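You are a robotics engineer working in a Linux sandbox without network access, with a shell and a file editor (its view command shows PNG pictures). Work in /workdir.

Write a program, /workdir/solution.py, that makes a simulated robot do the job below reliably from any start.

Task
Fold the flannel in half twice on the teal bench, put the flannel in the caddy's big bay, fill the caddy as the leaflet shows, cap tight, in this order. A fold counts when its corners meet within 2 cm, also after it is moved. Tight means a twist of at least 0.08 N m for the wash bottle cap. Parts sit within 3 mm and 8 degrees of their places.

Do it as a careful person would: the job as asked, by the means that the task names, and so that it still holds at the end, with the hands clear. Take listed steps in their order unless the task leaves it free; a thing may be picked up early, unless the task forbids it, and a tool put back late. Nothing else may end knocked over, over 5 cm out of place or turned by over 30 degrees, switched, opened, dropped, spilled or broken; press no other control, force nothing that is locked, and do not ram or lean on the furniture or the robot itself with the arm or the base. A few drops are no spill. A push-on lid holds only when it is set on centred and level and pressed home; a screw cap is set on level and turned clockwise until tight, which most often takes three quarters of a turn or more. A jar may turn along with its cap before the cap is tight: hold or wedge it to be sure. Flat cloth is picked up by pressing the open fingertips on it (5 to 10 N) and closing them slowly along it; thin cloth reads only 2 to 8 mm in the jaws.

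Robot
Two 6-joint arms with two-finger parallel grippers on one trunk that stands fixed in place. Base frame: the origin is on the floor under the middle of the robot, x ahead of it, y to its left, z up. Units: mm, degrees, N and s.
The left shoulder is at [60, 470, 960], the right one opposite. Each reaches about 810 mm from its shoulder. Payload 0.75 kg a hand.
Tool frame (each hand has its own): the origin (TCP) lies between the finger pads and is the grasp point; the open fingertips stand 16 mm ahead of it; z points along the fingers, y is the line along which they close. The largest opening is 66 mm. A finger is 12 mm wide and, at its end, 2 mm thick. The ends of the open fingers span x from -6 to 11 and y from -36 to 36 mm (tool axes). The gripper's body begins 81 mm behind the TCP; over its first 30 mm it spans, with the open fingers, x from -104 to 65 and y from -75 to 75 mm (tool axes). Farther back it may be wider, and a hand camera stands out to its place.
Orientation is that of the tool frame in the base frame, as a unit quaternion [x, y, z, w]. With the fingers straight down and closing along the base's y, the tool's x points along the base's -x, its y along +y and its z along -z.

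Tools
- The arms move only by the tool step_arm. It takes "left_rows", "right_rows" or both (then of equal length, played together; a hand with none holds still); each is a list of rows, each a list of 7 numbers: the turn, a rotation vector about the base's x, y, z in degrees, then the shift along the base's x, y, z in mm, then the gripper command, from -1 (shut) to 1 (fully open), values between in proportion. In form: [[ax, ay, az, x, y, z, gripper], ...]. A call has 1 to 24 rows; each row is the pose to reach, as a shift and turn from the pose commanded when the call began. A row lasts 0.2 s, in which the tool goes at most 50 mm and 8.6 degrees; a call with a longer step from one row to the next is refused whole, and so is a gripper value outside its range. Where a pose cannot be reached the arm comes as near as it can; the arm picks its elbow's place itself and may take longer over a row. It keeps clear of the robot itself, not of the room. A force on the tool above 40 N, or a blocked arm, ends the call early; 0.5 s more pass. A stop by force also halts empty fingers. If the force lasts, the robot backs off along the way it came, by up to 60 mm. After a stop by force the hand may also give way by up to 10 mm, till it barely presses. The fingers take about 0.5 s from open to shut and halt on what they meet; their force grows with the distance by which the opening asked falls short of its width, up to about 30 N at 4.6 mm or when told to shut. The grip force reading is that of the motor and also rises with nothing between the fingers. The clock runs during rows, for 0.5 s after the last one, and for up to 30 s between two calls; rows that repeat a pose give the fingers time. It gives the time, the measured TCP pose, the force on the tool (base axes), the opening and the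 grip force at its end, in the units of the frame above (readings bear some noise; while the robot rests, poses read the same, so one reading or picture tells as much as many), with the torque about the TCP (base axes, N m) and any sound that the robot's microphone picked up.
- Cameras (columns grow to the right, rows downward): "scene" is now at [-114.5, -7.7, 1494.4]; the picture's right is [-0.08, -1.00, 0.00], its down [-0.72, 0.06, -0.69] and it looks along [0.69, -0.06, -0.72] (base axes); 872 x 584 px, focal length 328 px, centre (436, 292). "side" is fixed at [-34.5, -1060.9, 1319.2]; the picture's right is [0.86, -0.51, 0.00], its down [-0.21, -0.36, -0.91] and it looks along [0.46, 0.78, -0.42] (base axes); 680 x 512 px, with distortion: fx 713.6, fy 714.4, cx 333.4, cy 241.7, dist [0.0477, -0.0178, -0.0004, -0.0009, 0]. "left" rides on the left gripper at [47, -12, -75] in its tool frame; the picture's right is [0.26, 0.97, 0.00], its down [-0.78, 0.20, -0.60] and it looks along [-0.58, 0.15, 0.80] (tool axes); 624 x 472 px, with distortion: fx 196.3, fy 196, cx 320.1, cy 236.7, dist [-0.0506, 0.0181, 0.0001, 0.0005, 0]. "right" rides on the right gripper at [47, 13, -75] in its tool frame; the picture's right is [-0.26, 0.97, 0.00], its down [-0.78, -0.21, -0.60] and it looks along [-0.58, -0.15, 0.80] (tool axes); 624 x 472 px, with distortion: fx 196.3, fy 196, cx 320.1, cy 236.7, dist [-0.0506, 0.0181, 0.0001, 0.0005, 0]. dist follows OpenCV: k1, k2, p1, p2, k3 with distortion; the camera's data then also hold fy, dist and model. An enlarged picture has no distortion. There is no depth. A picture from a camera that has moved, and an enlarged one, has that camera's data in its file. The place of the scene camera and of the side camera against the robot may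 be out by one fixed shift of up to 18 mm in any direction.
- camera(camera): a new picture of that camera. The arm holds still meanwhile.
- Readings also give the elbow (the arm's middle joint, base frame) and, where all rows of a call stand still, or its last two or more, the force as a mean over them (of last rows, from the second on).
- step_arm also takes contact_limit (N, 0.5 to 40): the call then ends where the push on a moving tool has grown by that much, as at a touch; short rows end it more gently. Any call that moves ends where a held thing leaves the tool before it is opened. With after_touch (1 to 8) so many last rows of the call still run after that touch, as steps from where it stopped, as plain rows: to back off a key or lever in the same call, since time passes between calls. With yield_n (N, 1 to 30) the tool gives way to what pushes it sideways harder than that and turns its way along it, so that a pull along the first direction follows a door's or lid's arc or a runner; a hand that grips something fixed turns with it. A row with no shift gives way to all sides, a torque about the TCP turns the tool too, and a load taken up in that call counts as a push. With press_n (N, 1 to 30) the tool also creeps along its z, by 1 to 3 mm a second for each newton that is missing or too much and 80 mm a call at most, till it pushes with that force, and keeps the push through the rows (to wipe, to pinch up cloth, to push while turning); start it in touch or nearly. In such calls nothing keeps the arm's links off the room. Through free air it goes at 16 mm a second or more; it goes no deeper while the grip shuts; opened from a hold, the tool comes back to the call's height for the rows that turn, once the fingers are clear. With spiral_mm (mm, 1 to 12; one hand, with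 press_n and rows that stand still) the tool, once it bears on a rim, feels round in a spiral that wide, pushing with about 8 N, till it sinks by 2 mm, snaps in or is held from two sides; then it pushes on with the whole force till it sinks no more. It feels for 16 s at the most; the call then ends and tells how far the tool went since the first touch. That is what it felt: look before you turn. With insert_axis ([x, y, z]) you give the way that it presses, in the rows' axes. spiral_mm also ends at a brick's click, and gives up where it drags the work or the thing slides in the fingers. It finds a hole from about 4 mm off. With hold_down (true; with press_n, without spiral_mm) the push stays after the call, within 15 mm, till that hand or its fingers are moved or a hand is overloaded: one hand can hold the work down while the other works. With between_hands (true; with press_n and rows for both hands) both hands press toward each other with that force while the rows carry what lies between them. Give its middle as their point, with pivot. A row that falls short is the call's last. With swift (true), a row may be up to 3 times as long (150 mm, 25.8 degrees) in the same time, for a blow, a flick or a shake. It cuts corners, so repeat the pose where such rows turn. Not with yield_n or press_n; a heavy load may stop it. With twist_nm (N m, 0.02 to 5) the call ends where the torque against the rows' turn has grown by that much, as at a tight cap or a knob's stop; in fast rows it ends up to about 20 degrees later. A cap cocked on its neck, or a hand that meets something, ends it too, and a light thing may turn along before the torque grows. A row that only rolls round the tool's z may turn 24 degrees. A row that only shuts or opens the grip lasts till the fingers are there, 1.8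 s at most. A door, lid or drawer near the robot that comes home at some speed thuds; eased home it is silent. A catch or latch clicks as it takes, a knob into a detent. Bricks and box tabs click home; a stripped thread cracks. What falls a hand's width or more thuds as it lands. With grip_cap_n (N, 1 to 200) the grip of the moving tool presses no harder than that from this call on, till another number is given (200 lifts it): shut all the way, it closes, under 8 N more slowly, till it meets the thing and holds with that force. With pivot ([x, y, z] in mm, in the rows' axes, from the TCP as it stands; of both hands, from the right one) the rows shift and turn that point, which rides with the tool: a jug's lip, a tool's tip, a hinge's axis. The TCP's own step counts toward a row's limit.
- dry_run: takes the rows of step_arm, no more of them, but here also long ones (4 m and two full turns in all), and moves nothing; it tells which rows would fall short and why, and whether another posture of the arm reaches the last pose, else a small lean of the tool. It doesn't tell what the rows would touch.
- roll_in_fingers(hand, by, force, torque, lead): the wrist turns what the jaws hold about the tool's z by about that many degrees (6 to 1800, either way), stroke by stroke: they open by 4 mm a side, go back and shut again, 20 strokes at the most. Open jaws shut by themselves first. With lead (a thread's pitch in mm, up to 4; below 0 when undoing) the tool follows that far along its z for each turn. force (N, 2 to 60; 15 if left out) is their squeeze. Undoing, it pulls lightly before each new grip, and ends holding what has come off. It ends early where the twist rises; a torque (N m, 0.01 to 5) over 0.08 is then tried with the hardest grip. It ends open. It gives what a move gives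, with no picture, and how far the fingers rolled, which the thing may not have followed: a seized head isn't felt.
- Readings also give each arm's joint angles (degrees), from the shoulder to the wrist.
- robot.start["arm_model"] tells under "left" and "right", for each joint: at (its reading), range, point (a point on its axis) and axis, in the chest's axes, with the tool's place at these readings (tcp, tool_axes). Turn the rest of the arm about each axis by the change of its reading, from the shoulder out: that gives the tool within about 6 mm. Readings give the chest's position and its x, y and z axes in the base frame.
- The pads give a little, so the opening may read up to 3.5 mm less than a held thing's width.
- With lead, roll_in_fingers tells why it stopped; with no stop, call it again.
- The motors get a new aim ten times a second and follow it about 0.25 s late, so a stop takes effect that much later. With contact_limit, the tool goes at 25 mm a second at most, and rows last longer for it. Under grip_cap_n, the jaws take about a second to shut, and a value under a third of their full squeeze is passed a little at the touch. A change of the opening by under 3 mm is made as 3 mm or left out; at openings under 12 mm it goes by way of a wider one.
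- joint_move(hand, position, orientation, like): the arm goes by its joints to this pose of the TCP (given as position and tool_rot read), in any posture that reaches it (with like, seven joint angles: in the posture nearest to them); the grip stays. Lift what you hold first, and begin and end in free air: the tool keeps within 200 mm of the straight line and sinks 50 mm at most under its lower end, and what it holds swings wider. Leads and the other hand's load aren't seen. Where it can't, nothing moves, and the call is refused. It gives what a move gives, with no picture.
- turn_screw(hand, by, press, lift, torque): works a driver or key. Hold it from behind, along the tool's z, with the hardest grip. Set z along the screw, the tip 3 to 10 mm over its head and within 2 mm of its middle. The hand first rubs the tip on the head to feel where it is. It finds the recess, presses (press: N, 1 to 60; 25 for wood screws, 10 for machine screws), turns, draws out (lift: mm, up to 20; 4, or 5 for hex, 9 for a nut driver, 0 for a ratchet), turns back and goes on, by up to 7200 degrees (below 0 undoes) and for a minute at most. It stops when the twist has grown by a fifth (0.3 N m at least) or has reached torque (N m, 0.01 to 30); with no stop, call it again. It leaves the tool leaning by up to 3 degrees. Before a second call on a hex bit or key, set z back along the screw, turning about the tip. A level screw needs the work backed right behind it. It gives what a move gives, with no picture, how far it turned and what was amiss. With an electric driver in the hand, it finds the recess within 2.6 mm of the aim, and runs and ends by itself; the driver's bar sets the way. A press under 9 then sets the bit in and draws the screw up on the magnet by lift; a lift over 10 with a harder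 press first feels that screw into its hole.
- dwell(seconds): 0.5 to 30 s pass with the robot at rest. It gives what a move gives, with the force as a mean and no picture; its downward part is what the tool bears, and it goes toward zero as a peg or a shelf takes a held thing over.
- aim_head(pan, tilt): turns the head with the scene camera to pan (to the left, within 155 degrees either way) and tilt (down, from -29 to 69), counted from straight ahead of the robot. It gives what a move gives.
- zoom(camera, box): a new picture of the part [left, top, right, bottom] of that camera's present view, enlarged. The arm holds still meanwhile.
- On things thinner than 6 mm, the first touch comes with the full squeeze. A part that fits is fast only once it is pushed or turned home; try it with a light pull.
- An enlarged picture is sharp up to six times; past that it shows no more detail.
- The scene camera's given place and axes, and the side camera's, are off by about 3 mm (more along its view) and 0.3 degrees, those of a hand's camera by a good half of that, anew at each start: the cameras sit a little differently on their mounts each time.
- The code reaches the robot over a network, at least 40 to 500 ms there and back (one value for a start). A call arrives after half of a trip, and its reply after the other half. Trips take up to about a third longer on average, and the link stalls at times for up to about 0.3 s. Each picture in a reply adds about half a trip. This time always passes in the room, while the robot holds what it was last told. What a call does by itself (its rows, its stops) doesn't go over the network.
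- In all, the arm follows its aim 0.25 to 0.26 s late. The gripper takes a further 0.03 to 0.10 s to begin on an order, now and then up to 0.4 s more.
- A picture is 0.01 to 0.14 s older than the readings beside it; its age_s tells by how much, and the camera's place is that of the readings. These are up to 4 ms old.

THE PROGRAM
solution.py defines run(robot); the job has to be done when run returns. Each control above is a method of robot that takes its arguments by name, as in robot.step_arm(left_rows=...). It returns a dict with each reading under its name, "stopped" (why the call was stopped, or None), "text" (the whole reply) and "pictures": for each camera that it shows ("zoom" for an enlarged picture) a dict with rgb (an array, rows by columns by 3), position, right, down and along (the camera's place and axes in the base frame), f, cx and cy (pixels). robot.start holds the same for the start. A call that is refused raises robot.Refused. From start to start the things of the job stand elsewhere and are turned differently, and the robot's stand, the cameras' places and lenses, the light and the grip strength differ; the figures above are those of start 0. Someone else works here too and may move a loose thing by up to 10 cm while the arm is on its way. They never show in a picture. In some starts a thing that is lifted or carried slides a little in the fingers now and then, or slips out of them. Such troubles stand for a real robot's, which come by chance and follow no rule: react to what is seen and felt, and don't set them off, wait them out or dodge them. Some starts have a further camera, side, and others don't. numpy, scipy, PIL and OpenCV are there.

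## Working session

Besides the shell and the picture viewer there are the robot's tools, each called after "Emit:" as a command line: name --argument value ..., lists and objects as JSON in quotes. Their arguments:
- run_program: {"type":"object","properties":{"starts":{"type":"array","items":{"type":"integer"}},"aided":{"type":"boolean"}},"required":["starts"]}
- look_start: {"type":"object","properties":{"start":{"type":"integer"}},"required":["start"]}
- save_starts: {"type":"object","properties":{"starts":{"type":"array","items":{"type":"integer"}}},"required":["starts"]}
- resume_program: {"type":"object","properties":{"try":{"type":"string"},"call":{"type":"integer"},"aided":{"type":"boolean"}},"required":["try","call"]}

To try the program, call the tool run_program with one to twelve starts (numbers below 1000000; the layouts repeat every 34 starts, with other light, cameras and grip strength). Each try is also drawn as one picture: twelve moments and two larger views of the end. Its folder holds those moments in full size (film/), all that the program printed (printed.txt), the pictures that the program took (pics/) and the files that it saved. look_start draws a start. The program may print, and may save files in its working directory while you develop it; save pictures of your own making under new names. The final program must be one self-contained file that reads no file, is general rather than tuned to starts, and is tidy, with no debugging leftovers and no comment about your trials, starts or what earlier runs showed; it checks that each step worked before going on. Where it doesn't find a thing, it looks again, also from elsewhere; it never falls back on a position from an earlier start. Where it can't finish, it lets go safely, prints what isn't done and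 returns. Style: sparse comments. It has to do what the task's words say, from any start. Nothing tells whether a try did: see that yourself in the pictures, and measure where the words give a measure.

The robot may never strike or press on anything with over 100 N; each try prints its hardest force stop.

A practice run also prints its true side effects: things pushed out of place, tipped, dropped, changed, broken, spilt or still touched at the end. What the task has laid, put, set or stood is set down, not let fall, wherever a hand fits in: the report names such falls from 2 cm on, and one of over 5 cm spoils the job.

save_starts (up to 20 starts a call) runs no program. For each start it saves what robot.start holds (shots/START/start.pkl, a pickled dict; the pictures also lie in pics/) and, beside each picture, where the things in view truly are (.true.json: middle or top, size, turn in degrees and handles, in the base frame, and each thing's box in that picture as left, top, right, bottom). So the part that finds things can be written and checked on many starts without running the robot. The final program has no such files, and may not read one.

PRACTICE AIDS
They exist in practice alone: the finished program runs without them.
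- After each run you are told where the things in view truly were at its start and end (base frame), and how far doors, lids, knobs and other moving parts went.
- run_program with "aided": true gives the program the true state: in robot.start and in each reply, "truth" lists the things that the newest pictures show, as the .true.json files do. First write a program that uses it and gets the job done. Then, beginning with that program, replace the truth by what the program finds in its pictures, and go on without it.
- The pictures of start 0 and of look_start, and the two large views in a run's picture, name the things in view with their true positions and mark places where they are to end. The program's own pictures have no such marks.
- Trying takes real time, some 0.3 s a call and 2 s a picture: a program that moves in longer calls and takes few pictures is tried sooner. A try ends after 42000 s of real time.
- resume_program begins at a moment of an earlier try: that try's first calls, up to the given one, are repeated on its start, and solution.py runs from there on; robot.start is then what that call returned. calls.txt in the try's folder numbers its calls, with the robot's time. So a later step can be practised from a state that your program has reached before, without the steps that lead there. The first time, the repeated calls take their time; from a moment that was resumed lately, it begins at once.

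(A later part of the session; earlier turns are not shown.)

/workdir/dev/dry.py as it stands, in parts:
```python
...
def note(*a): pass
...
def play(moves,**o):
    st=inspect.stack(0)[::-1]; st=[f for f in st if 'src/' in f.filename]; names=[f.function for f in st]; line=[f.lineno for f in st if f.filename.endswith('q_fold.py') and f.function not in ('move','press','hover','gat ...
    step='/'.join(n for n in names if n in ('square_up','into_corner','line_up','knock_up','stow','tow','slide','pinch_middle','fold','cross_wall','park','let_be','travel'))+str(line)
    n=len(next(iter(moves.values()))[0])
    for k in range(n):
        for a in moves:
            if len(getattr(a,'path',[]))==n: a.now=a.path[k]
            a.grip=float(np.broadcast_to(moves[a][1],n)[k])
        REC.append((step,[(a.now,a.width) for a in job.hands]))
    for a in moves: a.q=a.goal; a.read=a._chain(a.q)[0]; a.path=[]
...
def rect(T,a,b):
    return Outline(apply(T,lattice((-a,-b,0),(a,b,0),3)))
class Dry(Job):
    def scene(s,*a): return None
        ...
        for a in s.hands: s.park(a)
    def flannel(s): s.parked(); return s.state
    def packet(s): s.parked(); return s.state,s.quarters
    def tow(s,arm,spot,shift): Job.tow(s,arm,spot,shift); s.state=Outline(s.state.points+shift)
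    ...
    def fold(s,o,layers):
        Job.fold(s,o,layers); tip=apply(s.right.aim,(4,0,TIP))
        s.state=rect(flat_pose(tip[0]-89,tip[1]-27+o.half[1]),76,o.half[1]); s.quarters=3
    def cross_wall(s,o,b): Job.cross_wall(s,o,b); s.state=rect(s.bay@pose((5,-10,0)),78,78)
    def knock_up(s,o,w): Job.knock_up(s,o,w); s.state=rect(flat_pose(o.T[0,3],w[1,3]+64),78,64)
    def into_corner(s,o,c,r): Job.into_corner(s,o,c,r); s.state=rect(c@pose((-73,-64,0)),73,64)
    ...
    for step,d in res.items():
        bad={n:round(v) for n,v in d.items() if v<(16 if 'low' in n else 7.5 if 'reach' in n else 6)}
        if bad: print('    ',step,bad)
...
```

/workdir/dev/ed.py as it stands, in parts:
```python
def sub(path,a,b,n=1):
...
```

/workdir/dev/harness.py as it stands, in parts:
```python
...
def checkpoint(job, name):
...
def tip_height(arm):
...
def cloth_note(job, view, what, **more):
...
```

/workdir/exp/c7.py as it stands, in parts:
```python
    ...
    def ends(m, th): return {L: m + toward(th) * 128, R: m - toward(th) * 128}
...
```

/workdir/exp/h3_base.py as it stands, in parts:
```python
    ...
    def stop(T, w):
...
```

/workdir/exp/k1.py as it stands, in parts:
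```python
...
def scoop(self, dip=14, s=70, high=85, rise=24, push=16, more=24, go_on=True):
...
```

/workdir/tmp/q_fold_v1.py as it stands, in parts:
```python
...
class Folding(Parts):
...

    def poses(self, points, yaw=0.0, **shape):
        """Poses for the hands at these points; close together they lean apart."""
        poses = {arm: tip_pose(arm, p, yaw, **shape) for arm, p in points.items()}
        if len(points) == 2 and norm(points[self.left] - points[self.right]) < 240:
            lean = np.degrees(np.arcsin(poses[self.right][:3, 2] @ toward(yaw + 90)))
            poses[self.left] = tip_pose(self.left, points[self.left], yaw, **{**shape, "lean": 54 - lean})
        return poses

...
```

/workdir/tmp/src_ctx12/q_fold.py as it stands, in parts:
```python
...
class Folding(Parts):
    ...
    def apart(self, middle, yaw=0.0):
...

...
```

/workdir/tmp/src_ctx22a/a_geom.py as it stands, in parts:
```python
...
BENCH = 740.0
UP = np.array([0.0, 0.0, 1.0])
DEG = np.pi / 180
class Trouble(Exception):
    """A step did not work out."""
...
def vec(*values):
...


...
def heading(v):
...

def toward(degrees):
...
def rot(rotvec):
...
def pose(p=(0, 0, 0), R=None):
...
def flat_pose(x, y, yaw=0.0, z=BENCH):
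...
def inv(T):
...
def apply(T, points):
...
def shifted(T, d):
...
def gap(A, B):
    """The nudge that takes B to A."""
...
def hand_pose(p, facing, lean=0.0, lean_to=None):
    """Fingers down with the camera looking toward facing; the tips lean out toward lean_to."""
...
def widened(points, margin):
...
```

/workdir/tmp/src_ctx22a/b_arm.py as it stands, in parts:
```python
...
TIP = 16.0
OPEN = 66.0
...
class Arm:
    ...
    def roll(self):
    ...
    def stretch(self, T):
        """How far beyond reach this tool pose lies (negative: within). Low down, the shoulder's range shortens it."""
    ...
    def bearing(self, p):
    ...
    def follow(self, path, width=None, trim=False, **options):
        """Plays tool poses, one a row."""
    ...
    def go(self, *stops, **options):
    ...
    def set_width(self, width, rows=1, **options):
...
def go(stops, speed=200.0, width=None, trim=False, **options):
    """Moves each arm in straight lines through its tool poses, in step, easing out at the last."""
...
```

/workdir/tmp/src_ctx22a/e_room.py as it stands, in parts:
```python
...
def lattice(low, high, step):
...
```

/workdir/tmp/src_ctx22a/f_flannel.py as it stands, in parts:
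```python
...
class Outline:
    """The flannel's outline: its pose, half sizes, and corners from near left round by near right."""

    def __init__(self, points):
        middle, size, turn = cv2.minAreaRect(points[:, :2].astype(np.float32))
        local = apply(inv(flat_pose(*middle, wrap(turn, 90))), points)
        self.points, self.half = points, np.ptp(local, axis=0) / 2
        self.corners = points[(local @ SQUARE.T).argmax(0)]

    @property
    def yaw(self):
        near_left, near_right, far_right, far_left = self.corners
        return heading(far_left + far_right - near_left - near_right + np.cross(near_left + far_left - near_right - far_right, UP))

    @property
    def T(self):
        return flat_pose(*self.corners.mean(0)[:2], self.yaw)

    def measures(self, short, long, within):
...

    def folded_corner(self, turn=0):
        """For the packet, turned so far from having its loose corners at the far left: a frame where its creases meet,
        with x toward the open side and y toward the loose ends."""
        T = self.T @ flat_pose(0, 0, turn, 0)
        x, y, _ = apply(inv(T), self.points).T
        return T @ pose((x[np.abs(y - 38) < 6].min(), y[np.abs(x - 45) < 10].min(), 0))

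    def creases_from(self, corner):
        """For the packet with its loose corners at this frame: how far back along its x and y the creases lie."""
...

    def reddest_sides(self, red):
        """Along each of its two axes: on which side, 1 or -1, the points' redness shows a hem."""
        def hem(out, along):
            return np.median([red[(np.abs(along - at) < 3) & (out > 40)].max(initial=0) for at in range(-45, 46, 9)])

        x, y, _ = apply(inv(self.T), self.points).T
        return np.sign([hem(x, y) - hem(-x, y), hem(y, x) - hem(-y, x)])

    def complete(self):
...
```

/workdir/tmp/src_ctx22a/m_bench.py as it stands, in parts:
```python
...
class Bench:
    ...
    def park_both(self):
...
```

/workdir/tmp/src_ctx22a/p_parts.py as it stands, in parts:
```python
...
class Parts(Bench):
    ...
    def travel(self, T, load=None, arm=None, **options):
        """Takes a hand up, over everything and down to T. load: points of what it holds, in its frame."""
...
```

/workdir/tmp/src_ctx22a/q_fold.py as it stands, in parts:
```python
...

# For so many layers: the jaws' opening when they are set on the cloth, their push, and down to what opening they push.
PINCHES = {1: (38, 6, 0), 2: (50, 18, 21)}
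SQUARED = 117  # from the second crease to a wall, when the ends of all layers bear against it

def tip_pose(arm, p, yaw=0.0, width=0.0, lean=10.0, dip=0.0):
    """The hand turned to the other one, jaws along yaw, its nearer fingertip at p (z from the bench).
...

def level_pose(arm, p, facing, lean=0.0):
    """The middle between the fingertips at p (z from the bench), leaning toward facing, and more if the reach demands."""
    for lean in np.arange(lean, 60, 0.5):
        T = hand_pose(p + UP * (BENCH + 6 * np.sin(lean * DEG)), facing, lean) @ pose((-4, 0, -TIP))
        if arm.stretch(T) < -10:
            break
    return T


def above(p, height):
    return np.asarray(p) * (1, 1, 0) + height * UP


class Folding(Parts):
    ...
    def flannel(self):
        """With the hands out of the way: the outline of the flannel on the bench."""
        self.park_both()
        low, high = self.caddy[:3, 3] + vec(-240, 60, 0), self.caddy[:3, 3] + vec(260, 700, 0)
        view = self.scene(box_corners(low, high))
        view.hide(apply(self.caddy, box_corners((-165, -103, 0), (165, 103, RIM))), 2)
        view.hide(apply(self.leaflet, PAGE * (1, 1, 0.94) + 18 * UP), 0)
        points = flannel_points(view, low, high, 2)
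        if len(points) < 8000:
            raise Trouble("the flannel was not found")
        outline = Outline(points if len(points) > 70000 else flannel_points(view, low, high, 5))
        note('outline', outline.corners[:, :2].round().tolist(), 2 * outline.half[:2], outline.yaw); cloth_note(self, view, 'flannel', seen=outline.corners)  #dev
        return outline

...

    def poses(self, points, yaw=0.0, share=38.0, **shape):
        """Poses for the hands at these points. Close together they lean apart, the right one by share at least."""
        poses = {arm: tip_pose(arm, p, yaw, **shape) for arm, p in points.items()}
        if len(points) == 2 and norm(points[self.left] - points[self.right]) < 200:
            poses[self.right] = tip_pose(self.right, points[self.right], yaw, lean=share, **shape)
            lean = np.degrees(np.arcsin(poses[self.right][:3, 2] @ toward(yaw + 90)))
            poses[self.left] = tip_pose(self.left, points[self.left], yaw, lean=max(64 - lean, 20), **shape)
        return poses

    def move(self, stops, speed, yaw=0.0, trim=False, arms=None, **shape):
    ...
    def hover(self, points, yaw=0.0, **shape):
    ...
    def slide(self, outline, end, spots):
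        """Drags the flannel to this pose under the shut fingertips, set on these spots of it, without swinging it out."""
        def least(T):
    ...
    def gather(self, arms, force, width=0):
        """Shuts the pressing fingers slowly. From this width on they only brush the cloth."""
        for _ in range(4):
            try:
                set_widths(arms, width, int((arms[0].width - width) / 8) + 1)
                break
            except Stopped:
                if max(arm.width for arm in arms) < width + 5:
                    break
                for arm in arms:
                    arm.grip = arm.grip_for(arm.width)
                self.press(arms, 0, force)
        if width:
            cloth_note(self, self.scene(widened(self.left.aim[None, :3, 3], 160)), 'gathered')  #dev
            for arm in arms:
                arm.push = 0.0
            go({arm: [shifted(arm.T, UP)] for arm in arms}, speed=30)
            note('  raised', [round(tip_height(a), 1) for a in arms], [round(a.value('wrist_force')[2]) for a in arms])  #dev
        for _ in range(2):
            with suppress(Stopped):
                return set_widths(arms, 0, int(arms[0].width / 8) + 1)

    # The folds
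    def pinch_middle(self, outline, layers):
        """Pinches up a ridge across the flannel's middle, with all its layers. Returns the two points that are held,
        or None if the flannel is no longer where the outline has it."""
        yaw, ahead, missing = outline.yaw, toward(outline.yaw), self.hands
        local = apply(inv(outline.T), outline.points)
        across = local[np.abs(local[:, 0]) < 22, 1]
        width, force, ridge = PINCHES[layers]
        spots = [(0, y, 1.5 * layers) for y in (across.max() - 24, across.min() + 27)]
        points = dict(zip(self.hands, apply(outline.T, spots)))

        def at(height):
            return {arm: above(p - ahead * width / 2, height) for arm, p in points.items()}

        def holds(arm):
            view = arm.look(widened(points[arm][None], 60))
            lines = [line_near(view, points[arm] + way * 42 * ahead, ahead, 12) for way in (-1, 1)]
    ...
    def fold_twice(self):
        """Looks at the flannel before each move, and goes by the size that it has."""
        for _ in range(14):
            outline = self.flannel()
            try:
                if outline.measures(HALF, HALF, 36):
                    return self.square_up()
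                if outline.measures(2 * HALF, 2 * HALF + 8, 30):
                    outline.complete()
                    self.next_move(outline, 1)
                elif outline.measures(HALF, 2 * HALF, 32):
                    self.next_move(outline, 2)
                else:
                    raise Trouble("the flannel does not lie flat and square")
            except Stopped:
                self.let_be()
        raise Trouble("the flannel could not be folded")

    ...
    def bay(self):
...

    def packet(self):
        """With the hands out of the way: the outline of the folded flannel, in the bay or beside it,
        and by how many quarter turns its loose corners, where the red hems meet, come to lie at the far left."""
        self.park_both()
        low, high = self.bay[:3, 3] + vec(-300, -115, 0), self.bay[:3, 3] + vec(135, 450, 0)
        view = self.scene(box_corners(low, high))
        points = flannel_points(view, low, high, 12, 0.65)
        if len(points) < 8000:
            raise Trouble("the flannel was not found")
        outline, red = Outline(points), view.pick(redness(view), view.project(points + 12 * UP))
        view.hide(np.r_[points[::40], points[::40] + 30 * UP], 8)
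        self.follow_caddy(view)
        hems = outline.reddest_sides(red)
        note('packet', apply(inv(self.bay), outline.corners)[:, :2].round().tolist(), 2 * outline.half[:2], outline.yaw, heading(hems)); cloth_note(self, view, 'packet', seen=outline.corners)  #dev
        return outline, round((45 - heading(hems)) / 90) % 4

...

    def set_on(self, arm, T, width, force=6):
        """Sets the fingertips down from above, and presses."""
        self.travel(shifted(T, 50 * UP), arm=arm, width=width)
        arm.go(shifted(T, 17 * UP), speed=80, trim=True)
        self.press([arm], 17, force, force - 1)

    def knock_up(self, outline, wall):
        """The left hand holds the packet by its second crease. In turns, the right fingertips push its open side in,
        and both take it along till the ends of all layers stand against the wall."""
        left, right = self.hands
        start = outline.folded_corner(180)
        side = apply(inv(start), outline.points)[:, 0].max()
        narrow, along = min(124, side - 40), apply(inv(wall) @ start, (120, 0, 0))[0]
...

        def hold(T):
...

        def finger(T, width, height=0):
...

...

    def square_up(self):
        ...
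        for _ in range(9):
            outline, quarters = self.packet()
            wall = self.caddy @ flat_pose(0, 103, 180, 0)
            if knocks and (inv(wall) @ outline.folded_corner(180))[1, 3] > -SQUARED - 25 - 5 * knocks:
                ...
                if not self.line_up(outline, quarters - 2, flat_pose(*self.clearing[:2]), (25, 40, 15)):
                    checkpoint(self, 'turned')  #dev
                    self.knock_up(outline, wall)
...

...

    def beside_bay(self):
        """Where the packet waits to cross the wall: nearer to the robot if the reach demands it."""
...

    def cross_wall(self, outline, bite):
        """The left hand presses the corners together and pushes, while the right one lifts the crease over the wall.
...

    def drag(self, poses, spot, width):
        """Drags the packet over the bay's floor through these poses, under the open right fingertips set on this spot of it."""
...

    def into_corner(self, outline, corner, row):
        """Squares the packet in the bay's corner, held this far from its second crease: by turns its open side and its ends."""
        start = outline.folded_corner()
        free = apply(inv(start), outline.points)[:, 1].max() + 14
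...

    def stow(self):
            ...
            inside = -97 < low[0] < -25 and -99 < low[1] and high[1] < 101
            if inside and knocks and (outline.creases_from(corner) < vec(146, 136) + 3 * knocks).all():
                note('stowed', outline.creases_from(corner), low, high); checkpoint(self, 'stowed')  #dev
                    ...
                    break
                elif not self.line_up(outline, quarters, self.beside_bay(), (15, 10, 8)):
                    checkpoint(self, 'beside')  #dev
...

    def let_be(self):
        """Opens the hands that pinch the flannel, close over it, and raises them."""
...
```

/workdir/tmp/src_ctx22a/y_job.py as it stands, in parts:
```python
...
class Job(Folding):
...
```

View /workdir/tmp/a.png

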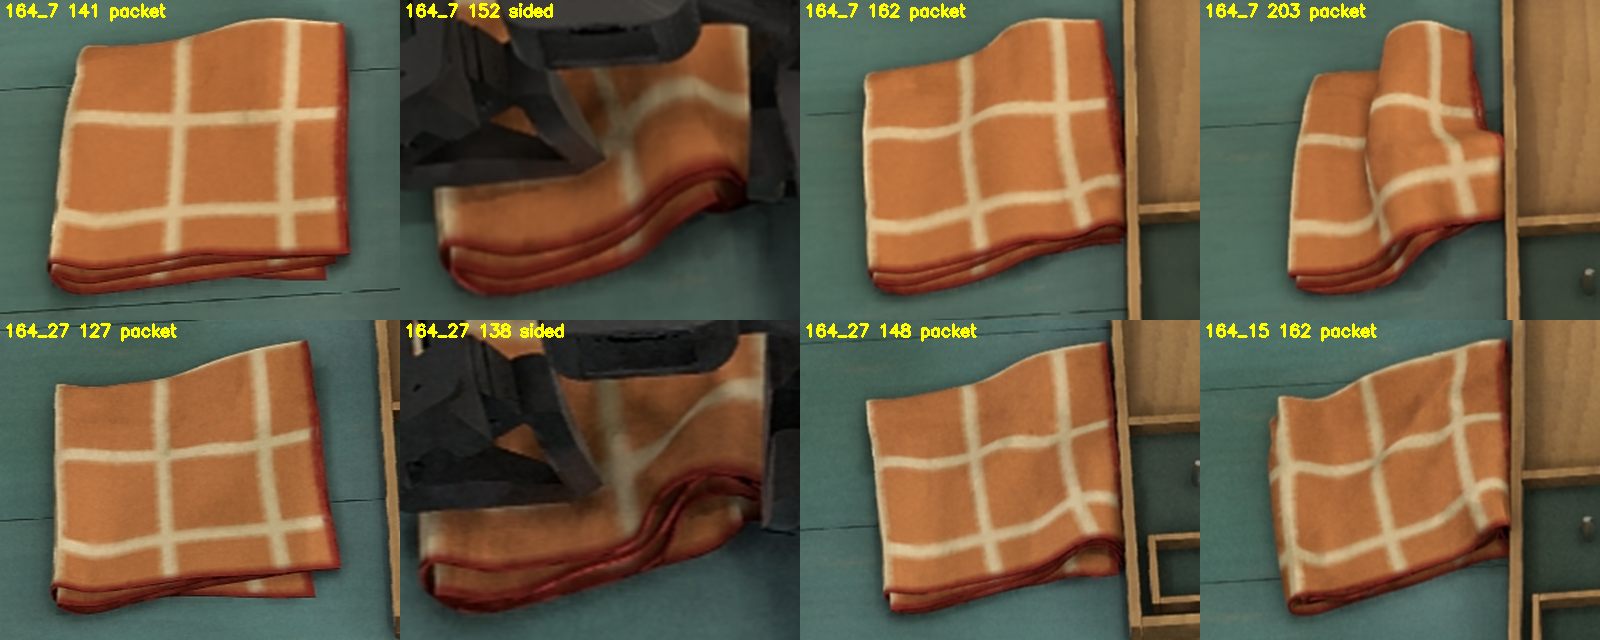

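```bash
cd /workdir/dev && cat > /tmp/e.py <<'E'
from ed import sub
import re
sub('f_flannel.py','''    def folded_corner(self, turn=0):
        """For the packet, turned so far from having its loose corners at the far left: a frame where its creases meet,
        with x toward the open side and y toward the loose ends."""
        T = self.T @ flat_pose(0, 0, turn, 0)
        x, y, _ = apply(inv(T), self.points).T
        return T @ pose((x[np.abs(y - 38) < 6].min(), y[np.abs(x - 45) < 10].min(), 0))
''','''    def folded_corner(self, out=45):
        """For the packet: a frame where its creases meet, with x toward the open side and y toward the loose ends.
        The second crease is taken so far out from its middle."""
        x, y, _ = apply(inv(self.T), self.points).T
        return self.T @ pose((x[np.abs(y - 38) < 6].min(), y[np.abs(x - out) < 10].min(), 0))
''')
sub('f_flannel.py','''    def reddest_sides(self, red):
        """Along each of its two axes: on which side, 1 or -1, the points' redness shows a hem."""''','''    def turn_to_hems(self, red):
        """For the packet: renumbers the corners so that the loose ones, where the points' redness shows the hems, come last."""''')
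sub('f_flannel.py','''        return np.sign([hem(x, y) - hem(-x, y), hem(y, x) - hem(-y, x)])
''','''        quarters = round((45 - heading(np.sign([hem(x, y) - hem(-x, y), hem(y, x) - hem(-y, x)]))) / 90)
        self.corners, self.half[:2] = np.roll(self.corners, quarters, 0), np.roll(self.half[:2], quarters)
''')
s=open('../src/q_fold.py').read()
def cut(a,b,new):
    global s
    i=s.index(a); j=s.index(b,i); s=s[:i]+new+s[j:]
def rep(a,b):
    global s
    assert s.count(a)==1,a; s=s.replace(a,b)
cut('# For so many layers','SQUARED =','''# For so many layers: the jaws' opening when they are set on the cloth, their push, down to what opening they push,
# and how far from the left and the right edge they stand.
PINCHES = {1: (38, 6, 0, 20, 14), 2: (50, 18, 21, 24, 27)}
''')
rep('width, force, ridge = PINCHES[layers]','width, force, ridge, left, right = PINCHES[layers]')
rep('(across.max() - 24, across.min() + 27)','(across.max() - left, across.min() + right)')
cut('def level_pose','def above','''def level_pose(arm, p, facing, lean=0.0, lean_to=None, dip=0.0, width=0.0):
    """The middle between the fingertips at p (z from the bench), or with a width the right one, which dips under the other.
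    The hand leans further if its reach demands."""
    for lean in np.arange(lean, 60, 0.5):
        R = rot(toward(facing) * dip * DEG) @ hand_pose(p, facing, lean, lean_to)[:3, :3]
        T = pose(p + UP * (BENCH + 6 * np.sin(lean * DEG)), R) @ pose((-4, width / 2, -TIP))
        if arm.stretch(T) < -10:
            break
    return T


''')
rep('''            go({arm: [shifted(arm.T, UP)] for arm in arms}, speed=30)
''','''            with suppress(Stopped):
                go({arm: [shifted(arm.T, UP)] for arm in arms}, speed=30)
''')
cut('''        """With the hands out of the way: the outline of the folded flannel, in''','        self.park_both()\n        low, high = self.bay','''        """With the hands out of the way: the outline of the folded flannel, in the bay or beside it."""
''')
cut('        hems = outline.reddest_sides(red)','    def set_on','''        outline.turn_to_hems(red)
        note('packet', apply(inv(self.bay), outline.corners)[:, :2].round().tolist(), 2 * outline.half[:2], outline.yaw, 45.0); cloth_note(self, view, 'packet', seen=outline.corners)  #dev
        return outline

    def line_up(self, outline, end, within):
        """Slides and turns the packet toward end, by about a quarter turn at the most. False if it lies there."""
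        miss = gap(end, outline.T)[[0, 1, 5]] / (1, 1, DEG)
        if (np.abs(miss) < within).all():
            return False
        turn = miss[2] * (1.11 if abs(miss[2]) < 108 else 0.6)
        way = toward(85 - turn / 2 - outline.yaw)
        spot = 47 * way / np.abs(way).max()
        self.slide(outline, flat_pose(*end[:2, 3], outline.yaw + turn), {self.left: spot, self.right: -spot})
        return True

''')
rep('start = outline.folded_corner(180)','start = outline.folded_corner()')
cut('            outline, quarters = self.packet()\n            wall','                    checkpoint(self, \'turned\')','''            outline = self.packet()
            wall = self.caddy @ flat_pose(0, 103, 180, 0)
            if knocks and outline.creases_from(wall)[1] < 143 + 5 * knocks:
                note('squared', outline.creases_from(wall)[1]); checkpoint(self, 'squared')  #dev
                return
            with suppress(Stopped):
                if not self.line_up(outline, flat_pose(max(wall[0, 3] - 60, 400), wall[1, 3] + 106, 180), (25, 40, 15)):
''')
cut('    @property\n    def clearing','    def packet','')
cut('    def beside_bay','    def drag','''    def scoop(self, outline):
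        """One right fingertip goes under the second crease and raises it, and the other one closes on it in the air.
        Returns whether the crease is held."""
        arm, crease = self.right, outline.folded_corner(0)

        def at(inward, height, width):
            p = above(apply(crease, (68, inward, 0)), height)
            return level_pose(arm, p, outline.yaw, 12, outline.yaw + 5, 13, width)

        self.travel(at(-12, 50, OPEN), width=OPEN)
        arm.go(at(-12, 14, OPEN), speed=60, trim=True)
        arm.go(at(-12, 3, OPEN), at(16, 3, OPEN), speed=30, trim=True)
        note('  tips', apply(inv(crease) @ arm.T, (4, -33, TIP)), tip_height(arm))  #dev
        way = np.r_[np.linspace((20, 6, 61), (40, 24, 36), 6), np.linspace((40, 24, 36), (44, 24, 0), 6)]
        arm.follow([at(*stop) for stop in way], width=way[:, 2])
        arm.go(at(55, 50, 0), speed=50)
        note('  crease', arm.width); cloth_note(self, self.scene(widened(outline.corners, 60)), 'scooped')  #dev
        return arm.width > 1.2

    def haul(self):
        """Draws the packet over the wall by its raised crease, and lays that down in the bay."""
        arm = self.right
        for stops in (((-45, 150, 88, 15), (-15, 125, 90, 5), (8, 95, 90, -5), (8, 50, 75, 0)), ((3, 0, 60, 0), (-4, -46, 25, 0), (-4, -60, 12, 0))):
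            points = [above(apply(self.bay, (x, y, 0)), height) for x, y, height, _ in stops]
            arm.go(*(level_pose(arm, p, stop[3], 15, arm.bearing(p)) for p, stop in zip(points, stops)), speed=60)
            cloth_note(self, self.scene(widened(points[-1][None] + vec(0, 50, BENCH - 30), 150)), 'hauled')  #dev
        arm.set_width(28, 2)
        arm.go(shifted(arm.aim, 60 * UP), speed=60)

''')
rep('            outline, quarters = self.packet()\n            corner','            outline = self.packet()\n            corner')
rep('vec(146, 136) + 3 * knocks','vec(143, 133) + 6 * knocks')
cut('                elif not self.line_up(outline, quarters, self.beside_bay()','            self.let_be()\n        raise Trouble("the flannel could not be brought','''                elif not self.line_up(outline, flat_pose(max(self.caddy[0, 3] - 85, 350), self.caddy[1, 3] + 222, 32), (18, 12, 12)):
                    checkpoint(self, 'beside')  #dev
                    crossings += 1
                    if self.scoop(outline):
                        self.haul()
''')
open('../src/q_fold.py','w').write(s)
d=open('dry.py').read()
d=d.replace("return s.state,s.quarters","return s.state").replace("'cross_wall',","'scoop','haul',")
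d=d.replace("    return Outline(apply(T,lattice((-a,-b,0),(a,b,0),3)))","""    o=Outline(apply(T,lattice((-a,-b,0),(a,b,0),3)))
    if max(a,b)<100:
        q=round((o.yaw-heading(T[:3,0]))/90); o.corners,o.half[:2]=np.roll(o.corners,q,0),np.roll(o.half[:2],q)
    return o""")
d=re.sub(r"        if heading\(end.*\n","",d)
d=d.replace("rect(flat_pose(tip[0]-89,tip[1]-27+o.half[1]),76,o.half[1]); s.quarters=3","rect(flat_pose(tip[0]-80,tip[1]-PINCHES[layers][4]+o.half[1],90*(layers-1)),76,o.half[1])")
d=d.replace("def cross_wall(s,o,b): Job.cross_wall(s,o,b)","def haul(s): Job.haul(s)").replace("w[1,3]+64),78,64)","w[1,3]+68,185),78,68)")
open('dry.py','w').write(d)
E
python3 - < /tmp/e.py && time python3 dry.py 2>&1 | cut -c1-150
```

```text
0 [435.0, -70.0]
     square_up/line_up/slide[115] {'Rcaddy': 3}
     square_up/line_up/slide[116] {'Rcaddy': 3}
     square_up/knock_up[308] {'hh': 6, 'Rcaddy': 3}
     square_up/knock_up[310] {'Rcaddy': 3}
     stow/line_up/slide[114] {'Rcaddy': 5}
     stow/line_up/slide[115] {'Rcaddy': -1}
     stow/line_up/slide[116] {'Rcaddy': -1}
     stow/haul[355] {'Rcaddy': 4}
     stow/haul[357] {'Rcaddy': 2}
     stow/into_corner[285] {'Rcaddy': 3}
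     stow/into_corner[365] {'Rcaddy': 3}
1 [435.0, -20.0]
     slide[116] {'Rcaddy': -2, 'Rlow': 13}
     square_up/line_up/slide[116] {'hh': 1, 'Rcaddy': -3, 'Rlow': 15}
     square_up/line_up/slide[118] {'hh': 2}
     square_up/let_be[409] {'hh': 2}
     square_up/let_be[410] {'hh': 3}
     square_up/let_be[411] {'hh': 3}
     square_up/knock_up[308] {'Rcaddy': 3}
     square_up/knock_up[310] {'Rcaddy': 3}
     stow/line_up/slide[114] {'Rcaddy': 5}
     stow/line_up/slide[115] {'Rcaddy': -1}
     stow/line_up/slide[116] {'Rcaddy': -1}
     stow/haul[355] {'Rcaddy': 4}
     stow/haul[357] {'Rcaddy': 2}
     stow/into_corner[285] {'Rcaddy': 3}
     stow/into_corner[365] {'Rcaddy': 3}
2 [435.0, -120.0]
     square_up/line_up/slide[115] {'Rcaddy': 3}
     square_up/line_up/slide[116] {'Rcaddy': 3}
     square_up/knock_up[308] {'hh': 6, 'Rcaddy': 3}
     square_up/knock_up[310] {'Rcaddy': 3}
     stow/line_up/slide[114] {'Rcaddy': 5}
     stow/line_up/slide[115] {'Rcaddy': -1}
     stow/line_up/slide[116] {'Rcaddy': -1}
     stow/haul[355] {'Rcaddy': 4}
     stow/haul[357] {'Rcaddy': 2}
     stow/into_corner[285] {'Rcaddy': 3}
     stow/into_corner[365] {'Rcaddy': 3}
3 [485.0, -70.0]
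     square_up/line_up/slide[116] {'Rcaddy': 2}
     square_up/knock_up[308] {'hh': 6, 'Rcaddy': 3}
     square_up/knock_up[310] {'Rcaddy': 3}
     stow/line_up/slide[114] {'Rcaddy': 5}
     stow/line_up/slide[115] {'Rcaddy': -1}
     stow/line_up/slide[116] {'Rcaddy': -1}
     stow/haul[355] {'Rcaddy': 4}
     stow/haul[357] {'Rcaddy': 2}
     stow/into_corner[285] {'Rcaddy': 3}
     stow/into_corner[365] {'Rcaddy': 3}
5 [535.0, -170.0]
     square_up/line_up/slide[115] {'Rcaddy': 3}
     square_up/line_up/slide[116] {'Rcaddy': 2}
     square_up/knock_up[308] {'hh': 6, 'Rcaddy': 3}
     square_up/knock_up[310] {'Rcaddy': 3}
     stow/line_up/slide[114] {'Rcaddy': 5}
     stow/line_up/slide[115] {'Rcaddy': -1}
     stow/line_up/slide[116] {'Rcaddy': -1}
     stow/haul[355] {'Rcaddy': 4}
     stow/haul[357] {'Rcaddy': 3}
     stow/into_corner[285] {'Rcaddy': 3}
     stow/into_corner[365] {'Rcaddy': 3}
7 [385.0, -70.0]
     square_up/line_up/slide[115] {'Rcaddy': 3}
     square_up/knock_up[308] {'hh': 6, 'Rcaddy': 3}
     square_up/knock_up[310] {'Rcaddy': 3}
     stow/line_up/slide[114] {'Rcaddy': 5}
     stow/line_up/slide[115] {'Rcaddy': -1}
     stow/line_up/slide[116] {'Rcaddy': -1}
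     stow/haul[355] {'Rcaddy': 4}
     stow/haul[357] {'Rcaddy': 2}
     stow/into_corner[285] {'Rcaddy': 3}
     stow/into_corner[365] {'Rcaddy': 3}
8 [485.0, -170.0]
     square_up/line_up/slide[115] {'Rcaddy': 3}
     square_up/line_up/slide[116] {'Rcaddy': 2}
     square_up/knock_up[308] {'hh': 6, 'Rcaddy': 3}
     square_up/knock_up[310] {'Rcaddy': 3}
     stow/line_up/slide[114] {'Rcaddy': 5}
     stow/line_up/slide[115] {'Rcaddy': -1}
     stow/line_up/slide[116] {'Rcaddy': -1}
     stow/haul[355] {'Rcaddy': 4}
     stow/haul[357] {'Rcaddy': 3}
     stow/into_corner[285] {'Rcaddy': 3}
     stow/into_corner[365] {'Rcaddy': 3}
14 [435.0, -170.0]
     square_up/line_up/slide[115] {'Rcaddy': 3}
     square_up/line_up/slide[116] {'Rcaddy': 3}
     square_up/knock_up[308] {'hh': 6, 'Rcaddy': 3}
     square_up/knock_up[310] {'Rcaddy': 3}
     stow/line_up/slide[114] {'Rcaddy': 5}
     stow/line_up/slide[115] {'Rcaddy': -1}
     stow/line_up/slide[116] {'Rcaddy': -1}
     stow/haul[355] {'Rcaddy': 4}
     stow/haul[357] {'Rcaddy': 3}
     stow/into_corner[285] {'Rcaddy': 3}
     stow/into_corner[365] {'Rcaddy': 3}
27 [485.0, -120.0]
     square_up/line_up/slide[115] {'Rcaddy': 3}
     square_up/line_up/slide[116] {'Rcaddy': 2}
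     square_up/knock_up[308] {'hh': 6, 'Rcaddy': 3}
     square_up/knock_up[310] {'Rcaddy': 3}
     stow/line_up/slide[114] {'Rcaddy': 5}
     stow/line_up/slide[115] {'Rcaddy': -1}
     stow/line_up/slide[116] {'Rcaddy': -1}
     stow/haul[355] {'Rcaddy': 4}
     stow/haul[357] {'Rcaddy': 3}
     stow/into_corner[285] {'Rcaddy': 3}
     stow/into_corner[365] {'Rcaddy': 3}
real	1m47.045s
user	1m42.106s
sys	0m0.282s
```

```bash
cd /workdir/dev && cat > /tmp/e.py <<'E'
from ed import sub
sub('q_fold.py','''        way = toward(85 - turn / 2 - outline.yaw)
        spot = 47 * way / np.abs(way).max()
        self.slide(outline, flat_pose(*end[:2, 3], outline.yaw + turn), {self.left: spot, self.right: -spot})
''','''        way, aside = toward(80 - turn / 2 - outline.yaw), toward(90 - outline.yaw)
        left, right = (size * way / np.abs(way).max() for size in (51, -43))
        right = right + aside * max(self.caddy[1, 3] + 150 - apply(outline.T, right)[1], 0)
        self.slide(outline, flat_pose(*end[:2, 3], outline.yaw + turn), {self.left: left, self.right: right})
''')
d=open('dry.py').read()
d=d.replace("else 7.5 if 'reach' in n else 6)","else 7.5 if 'reach' in n else 5 if n=='hh' else 2.3)").replace("v<(16 if","v<(13 if")
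open('dry.py','w').write(d)
E
python3 - < /tmp/e.py && python3 dry.py 1 12 5 7 3 2>&1 | cut -c1-150; tail -12 dry.py
```

```text
1 [435.0, -20.0]
     slide[116] {'Rcaddy': -2}
     square_up/line_up/slide[116] {'hh': 3, 'Rcaddy': 1}
     square_up/line_up/slide[118] {'hh': 3}
     square_up/let_be[410] {'hh': 4}
     square_up/let_be[412] {'hh': 3}
     stow/line_up/slide[114] {'hh': 3}
     stow/line_up/slide[115] {'hh': 3, 'Rcaddy': 1}
     stow/line_up/slide[116] {'hh': 1, 'Rcaddy': 1}
     stow/haul[358] {'Rcaddy': 2}
12 [435.0, -20.0]
     slide[116] {'Rcaddy': -2}
     square_up/line_up/slide[116] {'hh': 3, 'Rcaddy': 1}
     square_up/line_up/slide[118] {'hh': 3}
     square_up/let_be[410] {'hh': 4}
     square_up/let_be[412] {'hh': 3}
     stow/line_up/slide[114] {'hh': 3}
     stow/line_up/slide[115] {'hh': 3, 'Rcaddy': 1}
     stow/line_up/slide[116] {'hh': 1, 'Rcaddy': 1}
     stow/haul[358] {'Rcaddy': 2}
5 [535.0, -170.0]
     square_up/line_up/slide[115] {'Rcaddy': 1}
     square_up/line_up/slide[116] {'Rcaddy': 1}
     stow/line_up/slide[115] {'Rcaddy': 1}
     stow/line_up/slide[116] {'hh': 1, 'Rcaddy': 1}
7 [385.0, -70.0]
     square_up/line_up/slide[115] {'Rcaddy': 1}
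     square_up/line_up/slide[116] {'Rcaddy': 1}
     stow/line_up/slide[116] {'hh': 1, 'Rcaddy': 1}
     stow/haul[358] {'Rcaddy': 2}
3 [485.0, -70.0]
     square_up/line_up/slide[116] {'Rcaddy': 1}
     stow/line_up/slide[115] {'Rcaddy': 1}
     stow/line_up/slide[116] {'hh': 1, 'Rcaddy': 1}
            d[s+'caddy']=min(x.distance(p).min() for x in solids) if T[2,3]<BENCH+120 else 99
            d[s+'leaf']=Solid(job.leaflet@pose((90,0,0)),90,214,0,310).distance(p).min(); d[s+'slab']=slab.distance(p).min(); d[s+'low']=u[:,2].min()-BENCH; d[s+'reach']=8-a.stretch(T)
        for n,v in d.items(): res.setdefault(step,{})[n]=min(res.get(step,{}).get(n,99),v)
    print(k,c[:2])
    for step,d in res.items():
        bad={n:round(v) for n,v in d.items() if v<(13 if 'low' in n else 7.5 if 'reach' in n else 5 if n=='hh' else 2.3)}
        if bad: print('    ',step,bad)
    if os.environ.get('SEQ'):
        last=None
        for step,hands in REC:
            if os.environ['SEQ'] in step and step!=last: print(step,[(apply(T,(4,0,TIP))-job.caddy[:3,3]).round().tolist() for T,w in hands])
            last=step
```

```bash
cd /workdir/dev && cat > /tmp/e.py <<'E'
from ed import sub
sub('q_fold.py','''    def poses(self, points, yaw=0.0, share=38.0, **shape):
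        """Poses for the hands at these points. Close together they lean apart, the right one by share at least."""''','''    def poses(self, points, yaw=0.0, **shape):
        """Poses for the hands at these points. Close together they lean apart, and to pinch no more than they must."""''')
sub('q_fold.py','''            poses[self.right] = tip_pose(self.right, points[self.right], yaw, lean=share, **shape)
''','''            left, right = (26, 38) if shape else (36, 33)
            poses[self.right] = tip_pose(self.right, points[self.right], yaw, lean=right, **shape)
''')
sub('q_fold.py','lean=max(64 - lean, 20), **shape)','lean=left + max(right - lean, -6), **shape)')
E
python3 - < /tmp/e.py; grep -n "self.move(\|self.hover(" ../src/q_fold.py
```

```text
114:        self.hover(at(path[0], 40))
115:        self.move([at(path[0], 12)], 80)
117:        self.move([at(T, 1) for T in path[1:]], 70)
119:        self.move([at(path[-1], 50)], 80)
165:        self.hover(at(35), yaw, width=width)
167:            self.move([at(20)], 50, yaw, True, missing, width=width)
175:            self.move([at(10)], 40, yaw, True, missing, width=width)
198:        self.move([{arm: above(p, height) for arm, p in points.items()} for height in (60, 160)], 80, outline.yaw)
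200:        self.move([at(168, 155)], 80)
202:        self.move([at(153, 138), at(103, 108), at(55, 64), at(14, 18), at(0, 3 + 3 * layers)], 80)
204:        self.move([at(-6, 35), at(0, 70)], 60, width=28)
```

```bash
cd /workdir/dev && cat > /tmp/e.py <<'E'
from ed import sub
sub('q_fold.py','''    def poses(self, points, yaw=0.0, **shape):
        """Poses for the hands at these points. Close together they lean apart, and to pinch no more than they must."""''','''    def poses(self, points, yaw=0.0, leans=(26, 38), **shape):
        """Poses for the hands at these points. Close together they lean apart."""''')
sub('q_fold.py','''            left, right = (26, 38) if shape else (36, 33)
''','''            left, right = leans
''')
sub('q_fold.py','''        self.hover(at(path[0], 40))
        self.move([at(path[0], 12)], 80)
''','''        leans = (36, 33)
        self.hover(at(path[0], 40), leans=leans)
        self.move([at(path[0], 12)], 80, leans=leans)
''')
sub('q_fold.py','for T in path[1:]], 70)','for T in path[1:]], 70, leans=leans)')
sub('q_fold.py','self.move([at(path[-1], 50)], 80)','self.move([at(path[-1], 50)], 80, leans=leans)')
E
python3 - < /tmp/e.py;  python3 dry.py 1 15 5 7 3 2>&1 | cut -c1-150; SEQ=slide ONLY=xx python3 dry.py 1 | cut -c1-150
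```

```text
1 [435.0, -20.0]
     slide[118] {'Rcaddy': -3, 'Rslab': -1, 'Rlow': -11}
     stow/line_up/slide/travel[115] {'hh': 4}
     stow/line_up/slide[116] {'hh': 5}
     stow/line_up/slide[117] {'hh': 5}
     stow/line_up/slide[118] {'hh': 4}
     stow/haul[360] {'Rcaddy': 2}
15 [435.0, -20.0]
     slide[118] {'Rcaddy': -3, 'Rslab': -1, 'Rlow': -11}
     stow/line_up/slide/travel[115] {'hh': 4}
     stow/line_up/slide[116] {'hh': 5}
     stow/line_up/slide[117] {'hh': 5}
     stow/line_up/slide[118] {'hh': 4}
     stow/haul[360] {'Rcaddy': 2}
5 [535.0, -170.0]
7 [385.0, -70.0]
     stow/haul[360] {'Rcaddy': 2}
3 [485.0, -70.0]
1 [435.0, -20.0]
slide/travel[115] [[-109.0, 470.0, 284.0], [-109.0, -430.0, 284.0]]
slide[116] [[-48.0, 396.0, 27.0], [-53.0, 151.0, 29.0]]
slide[117] [[-48.0, 396.0, 8.0], [-53.0, 151.0, 10.0]]
slide[118] [[-58.0, 396.0, 2.0], [-63.0, 151.0, 4.0]]
slide[120] [[-130.0, 397.0, 14.0], [-130.0, 152.0, 15.0]]
slide/travel[115] [[-109.0, 470.0, 284.0], [-109.0, -430.0, 284.0]]
slide[116] [[-113.0, 387.0, 29.0], [-83.0, 197.0, 29.0]]
slide[117] [[-113.0, 387.0, 10.0], [-83.0, 197.0, 10.0]]
slide[118] [[-104.0, 392.0, 4.0], [-86.0, 201.0, 4.0]]
slide[120] [[61.0, 217.0, 17.0], [-130.0, 193.0, 17.0]]
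square_up/line_up/slide/travel[115] [[-109.0, 470.0, 284.0], [-109.0, -430.0, 284.0]]
square_up/line_up/slide[116] [[-42.0, 236.0, 30.0], [-136.0, 181.0, 29.0]]
square_up/line_up/slide[117] [[-42.0, 236.0, 10.0], [-136.0, 181.0, 10.0]]
square_up/line_up/slide[118] [[-37.0, 242.0, 5.0], [-124.0, 176.0, 4.0]]
square_up/line_up/slide[120] [[-73.0, 254.0, 17.0], [-3.0, 171.0, 17.0]]
stow/line_up/slide/travel[115] [[-109.0, 470.0, 284.0], [-109.0, -430.0, 284.0]]
stow/line_up/slide[116] [[-70.0, 219.0, 29.0], [-6.0, 150.0, 29.0]]
stow/line_up/slide[117] [[-70.0, 219.0, 10.0], [-6.0, 150.0, 10.0]]
stow/line_up/slide[118] [[-68.0, 227.0, 4.0], [-12.0, 150.0, 4.0]]
stow/line_up/slide[120] [[-36.0, 255.0, 17.0], [-107.0, 193.0, 17.0]]
stow/line_up/slide/travel[115] [[-109.0, 470.0, 284.0], [-109.0, -430.0, 284.0]]
stow/line_up/slide[116] [[-107.0, 272.0, 29.0], [-66.0, 180.0, 29.0]]
stow/line_up/slide[117] [[-107.0, 272.0, 10.0], [-66.0, 180.0, 10.0]]
stow/line_up/slide[118] [[-101.0, 274.0, 4.0], [-71.0, 178.0, 4.0]]
stow/line_up/slide[120] [[-47.0, 261.0, 17.0], [-117.0, 189.0, 17.0]]
```

```bash
cd /workdir; ls src dev exp | head -120; wc -l src/*.py
```

```text
dev:
ba.pkl
ba.py
cad.py
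calls.py
cc.py
corners.py
cw.py
dips.py
dry.py
dry2.py
ed.py
eh.sh
em.py
em2.py
f1.py
fin.py
fits.py
fl0.py
fl1.py
fl2.py
fl3.py
fs.py
geo0.py
hang.py
harness.py
hem.py
hem2.py
hh.py
kc.py
kc2.py
kin0.py
kv.py
kv2.py
kv3.py
lay.py
leaf.py
lib.py
mid.py
nose.py
nt.sh
ov.py
p0.py
p1.py
p2.py
p3.py
p4.py
p5.py
p6.py
p7.py
p8.py
p9.py
pin.py
pinpath.py
pk.py
q2.py
q3.py
q4.py
q5.py
red.py
red2.py
red3.py
red4.py
rest.py
rv.py
sel2.sh
st.py
stag.py
stiff.py
sum.py
t1.py
t2.py
t3.py
t4.py
t5.py
t53.py
t6.py
t_hide.py
tips.py
top.py
x.py
zc.py

exp:
all.py
c1.py
c10.py
c2.py
c3.py
c4.py
c5.py
c6.py
c7.py
c8.py
c9.py
cal.py
common.py
e1.py
e2.py
e3.py
e_base.py
f1.py
f2.py
f3.py
f4.py
f5.py
f6.py
f7.py
f8.py
f9.py
g1.py
g2.py
h1.py
h2_base.py
h3_base.py
h4_base.py
h_base.py
k1.py
k2_base.py
k3_base.py
   242 src/a_geom.py
   330 src/b_arm.py
   224 src/c_fit.py
   196 src/d_shapes.py
    82 src/e_room.py
    79 src/f_flannel.py
   111 src/m_bench.py
   426 src/p_parts.py
   414 src/q_fold.py
    31 src/y_job.py
     3 src/z_main.py
  2138 total
```

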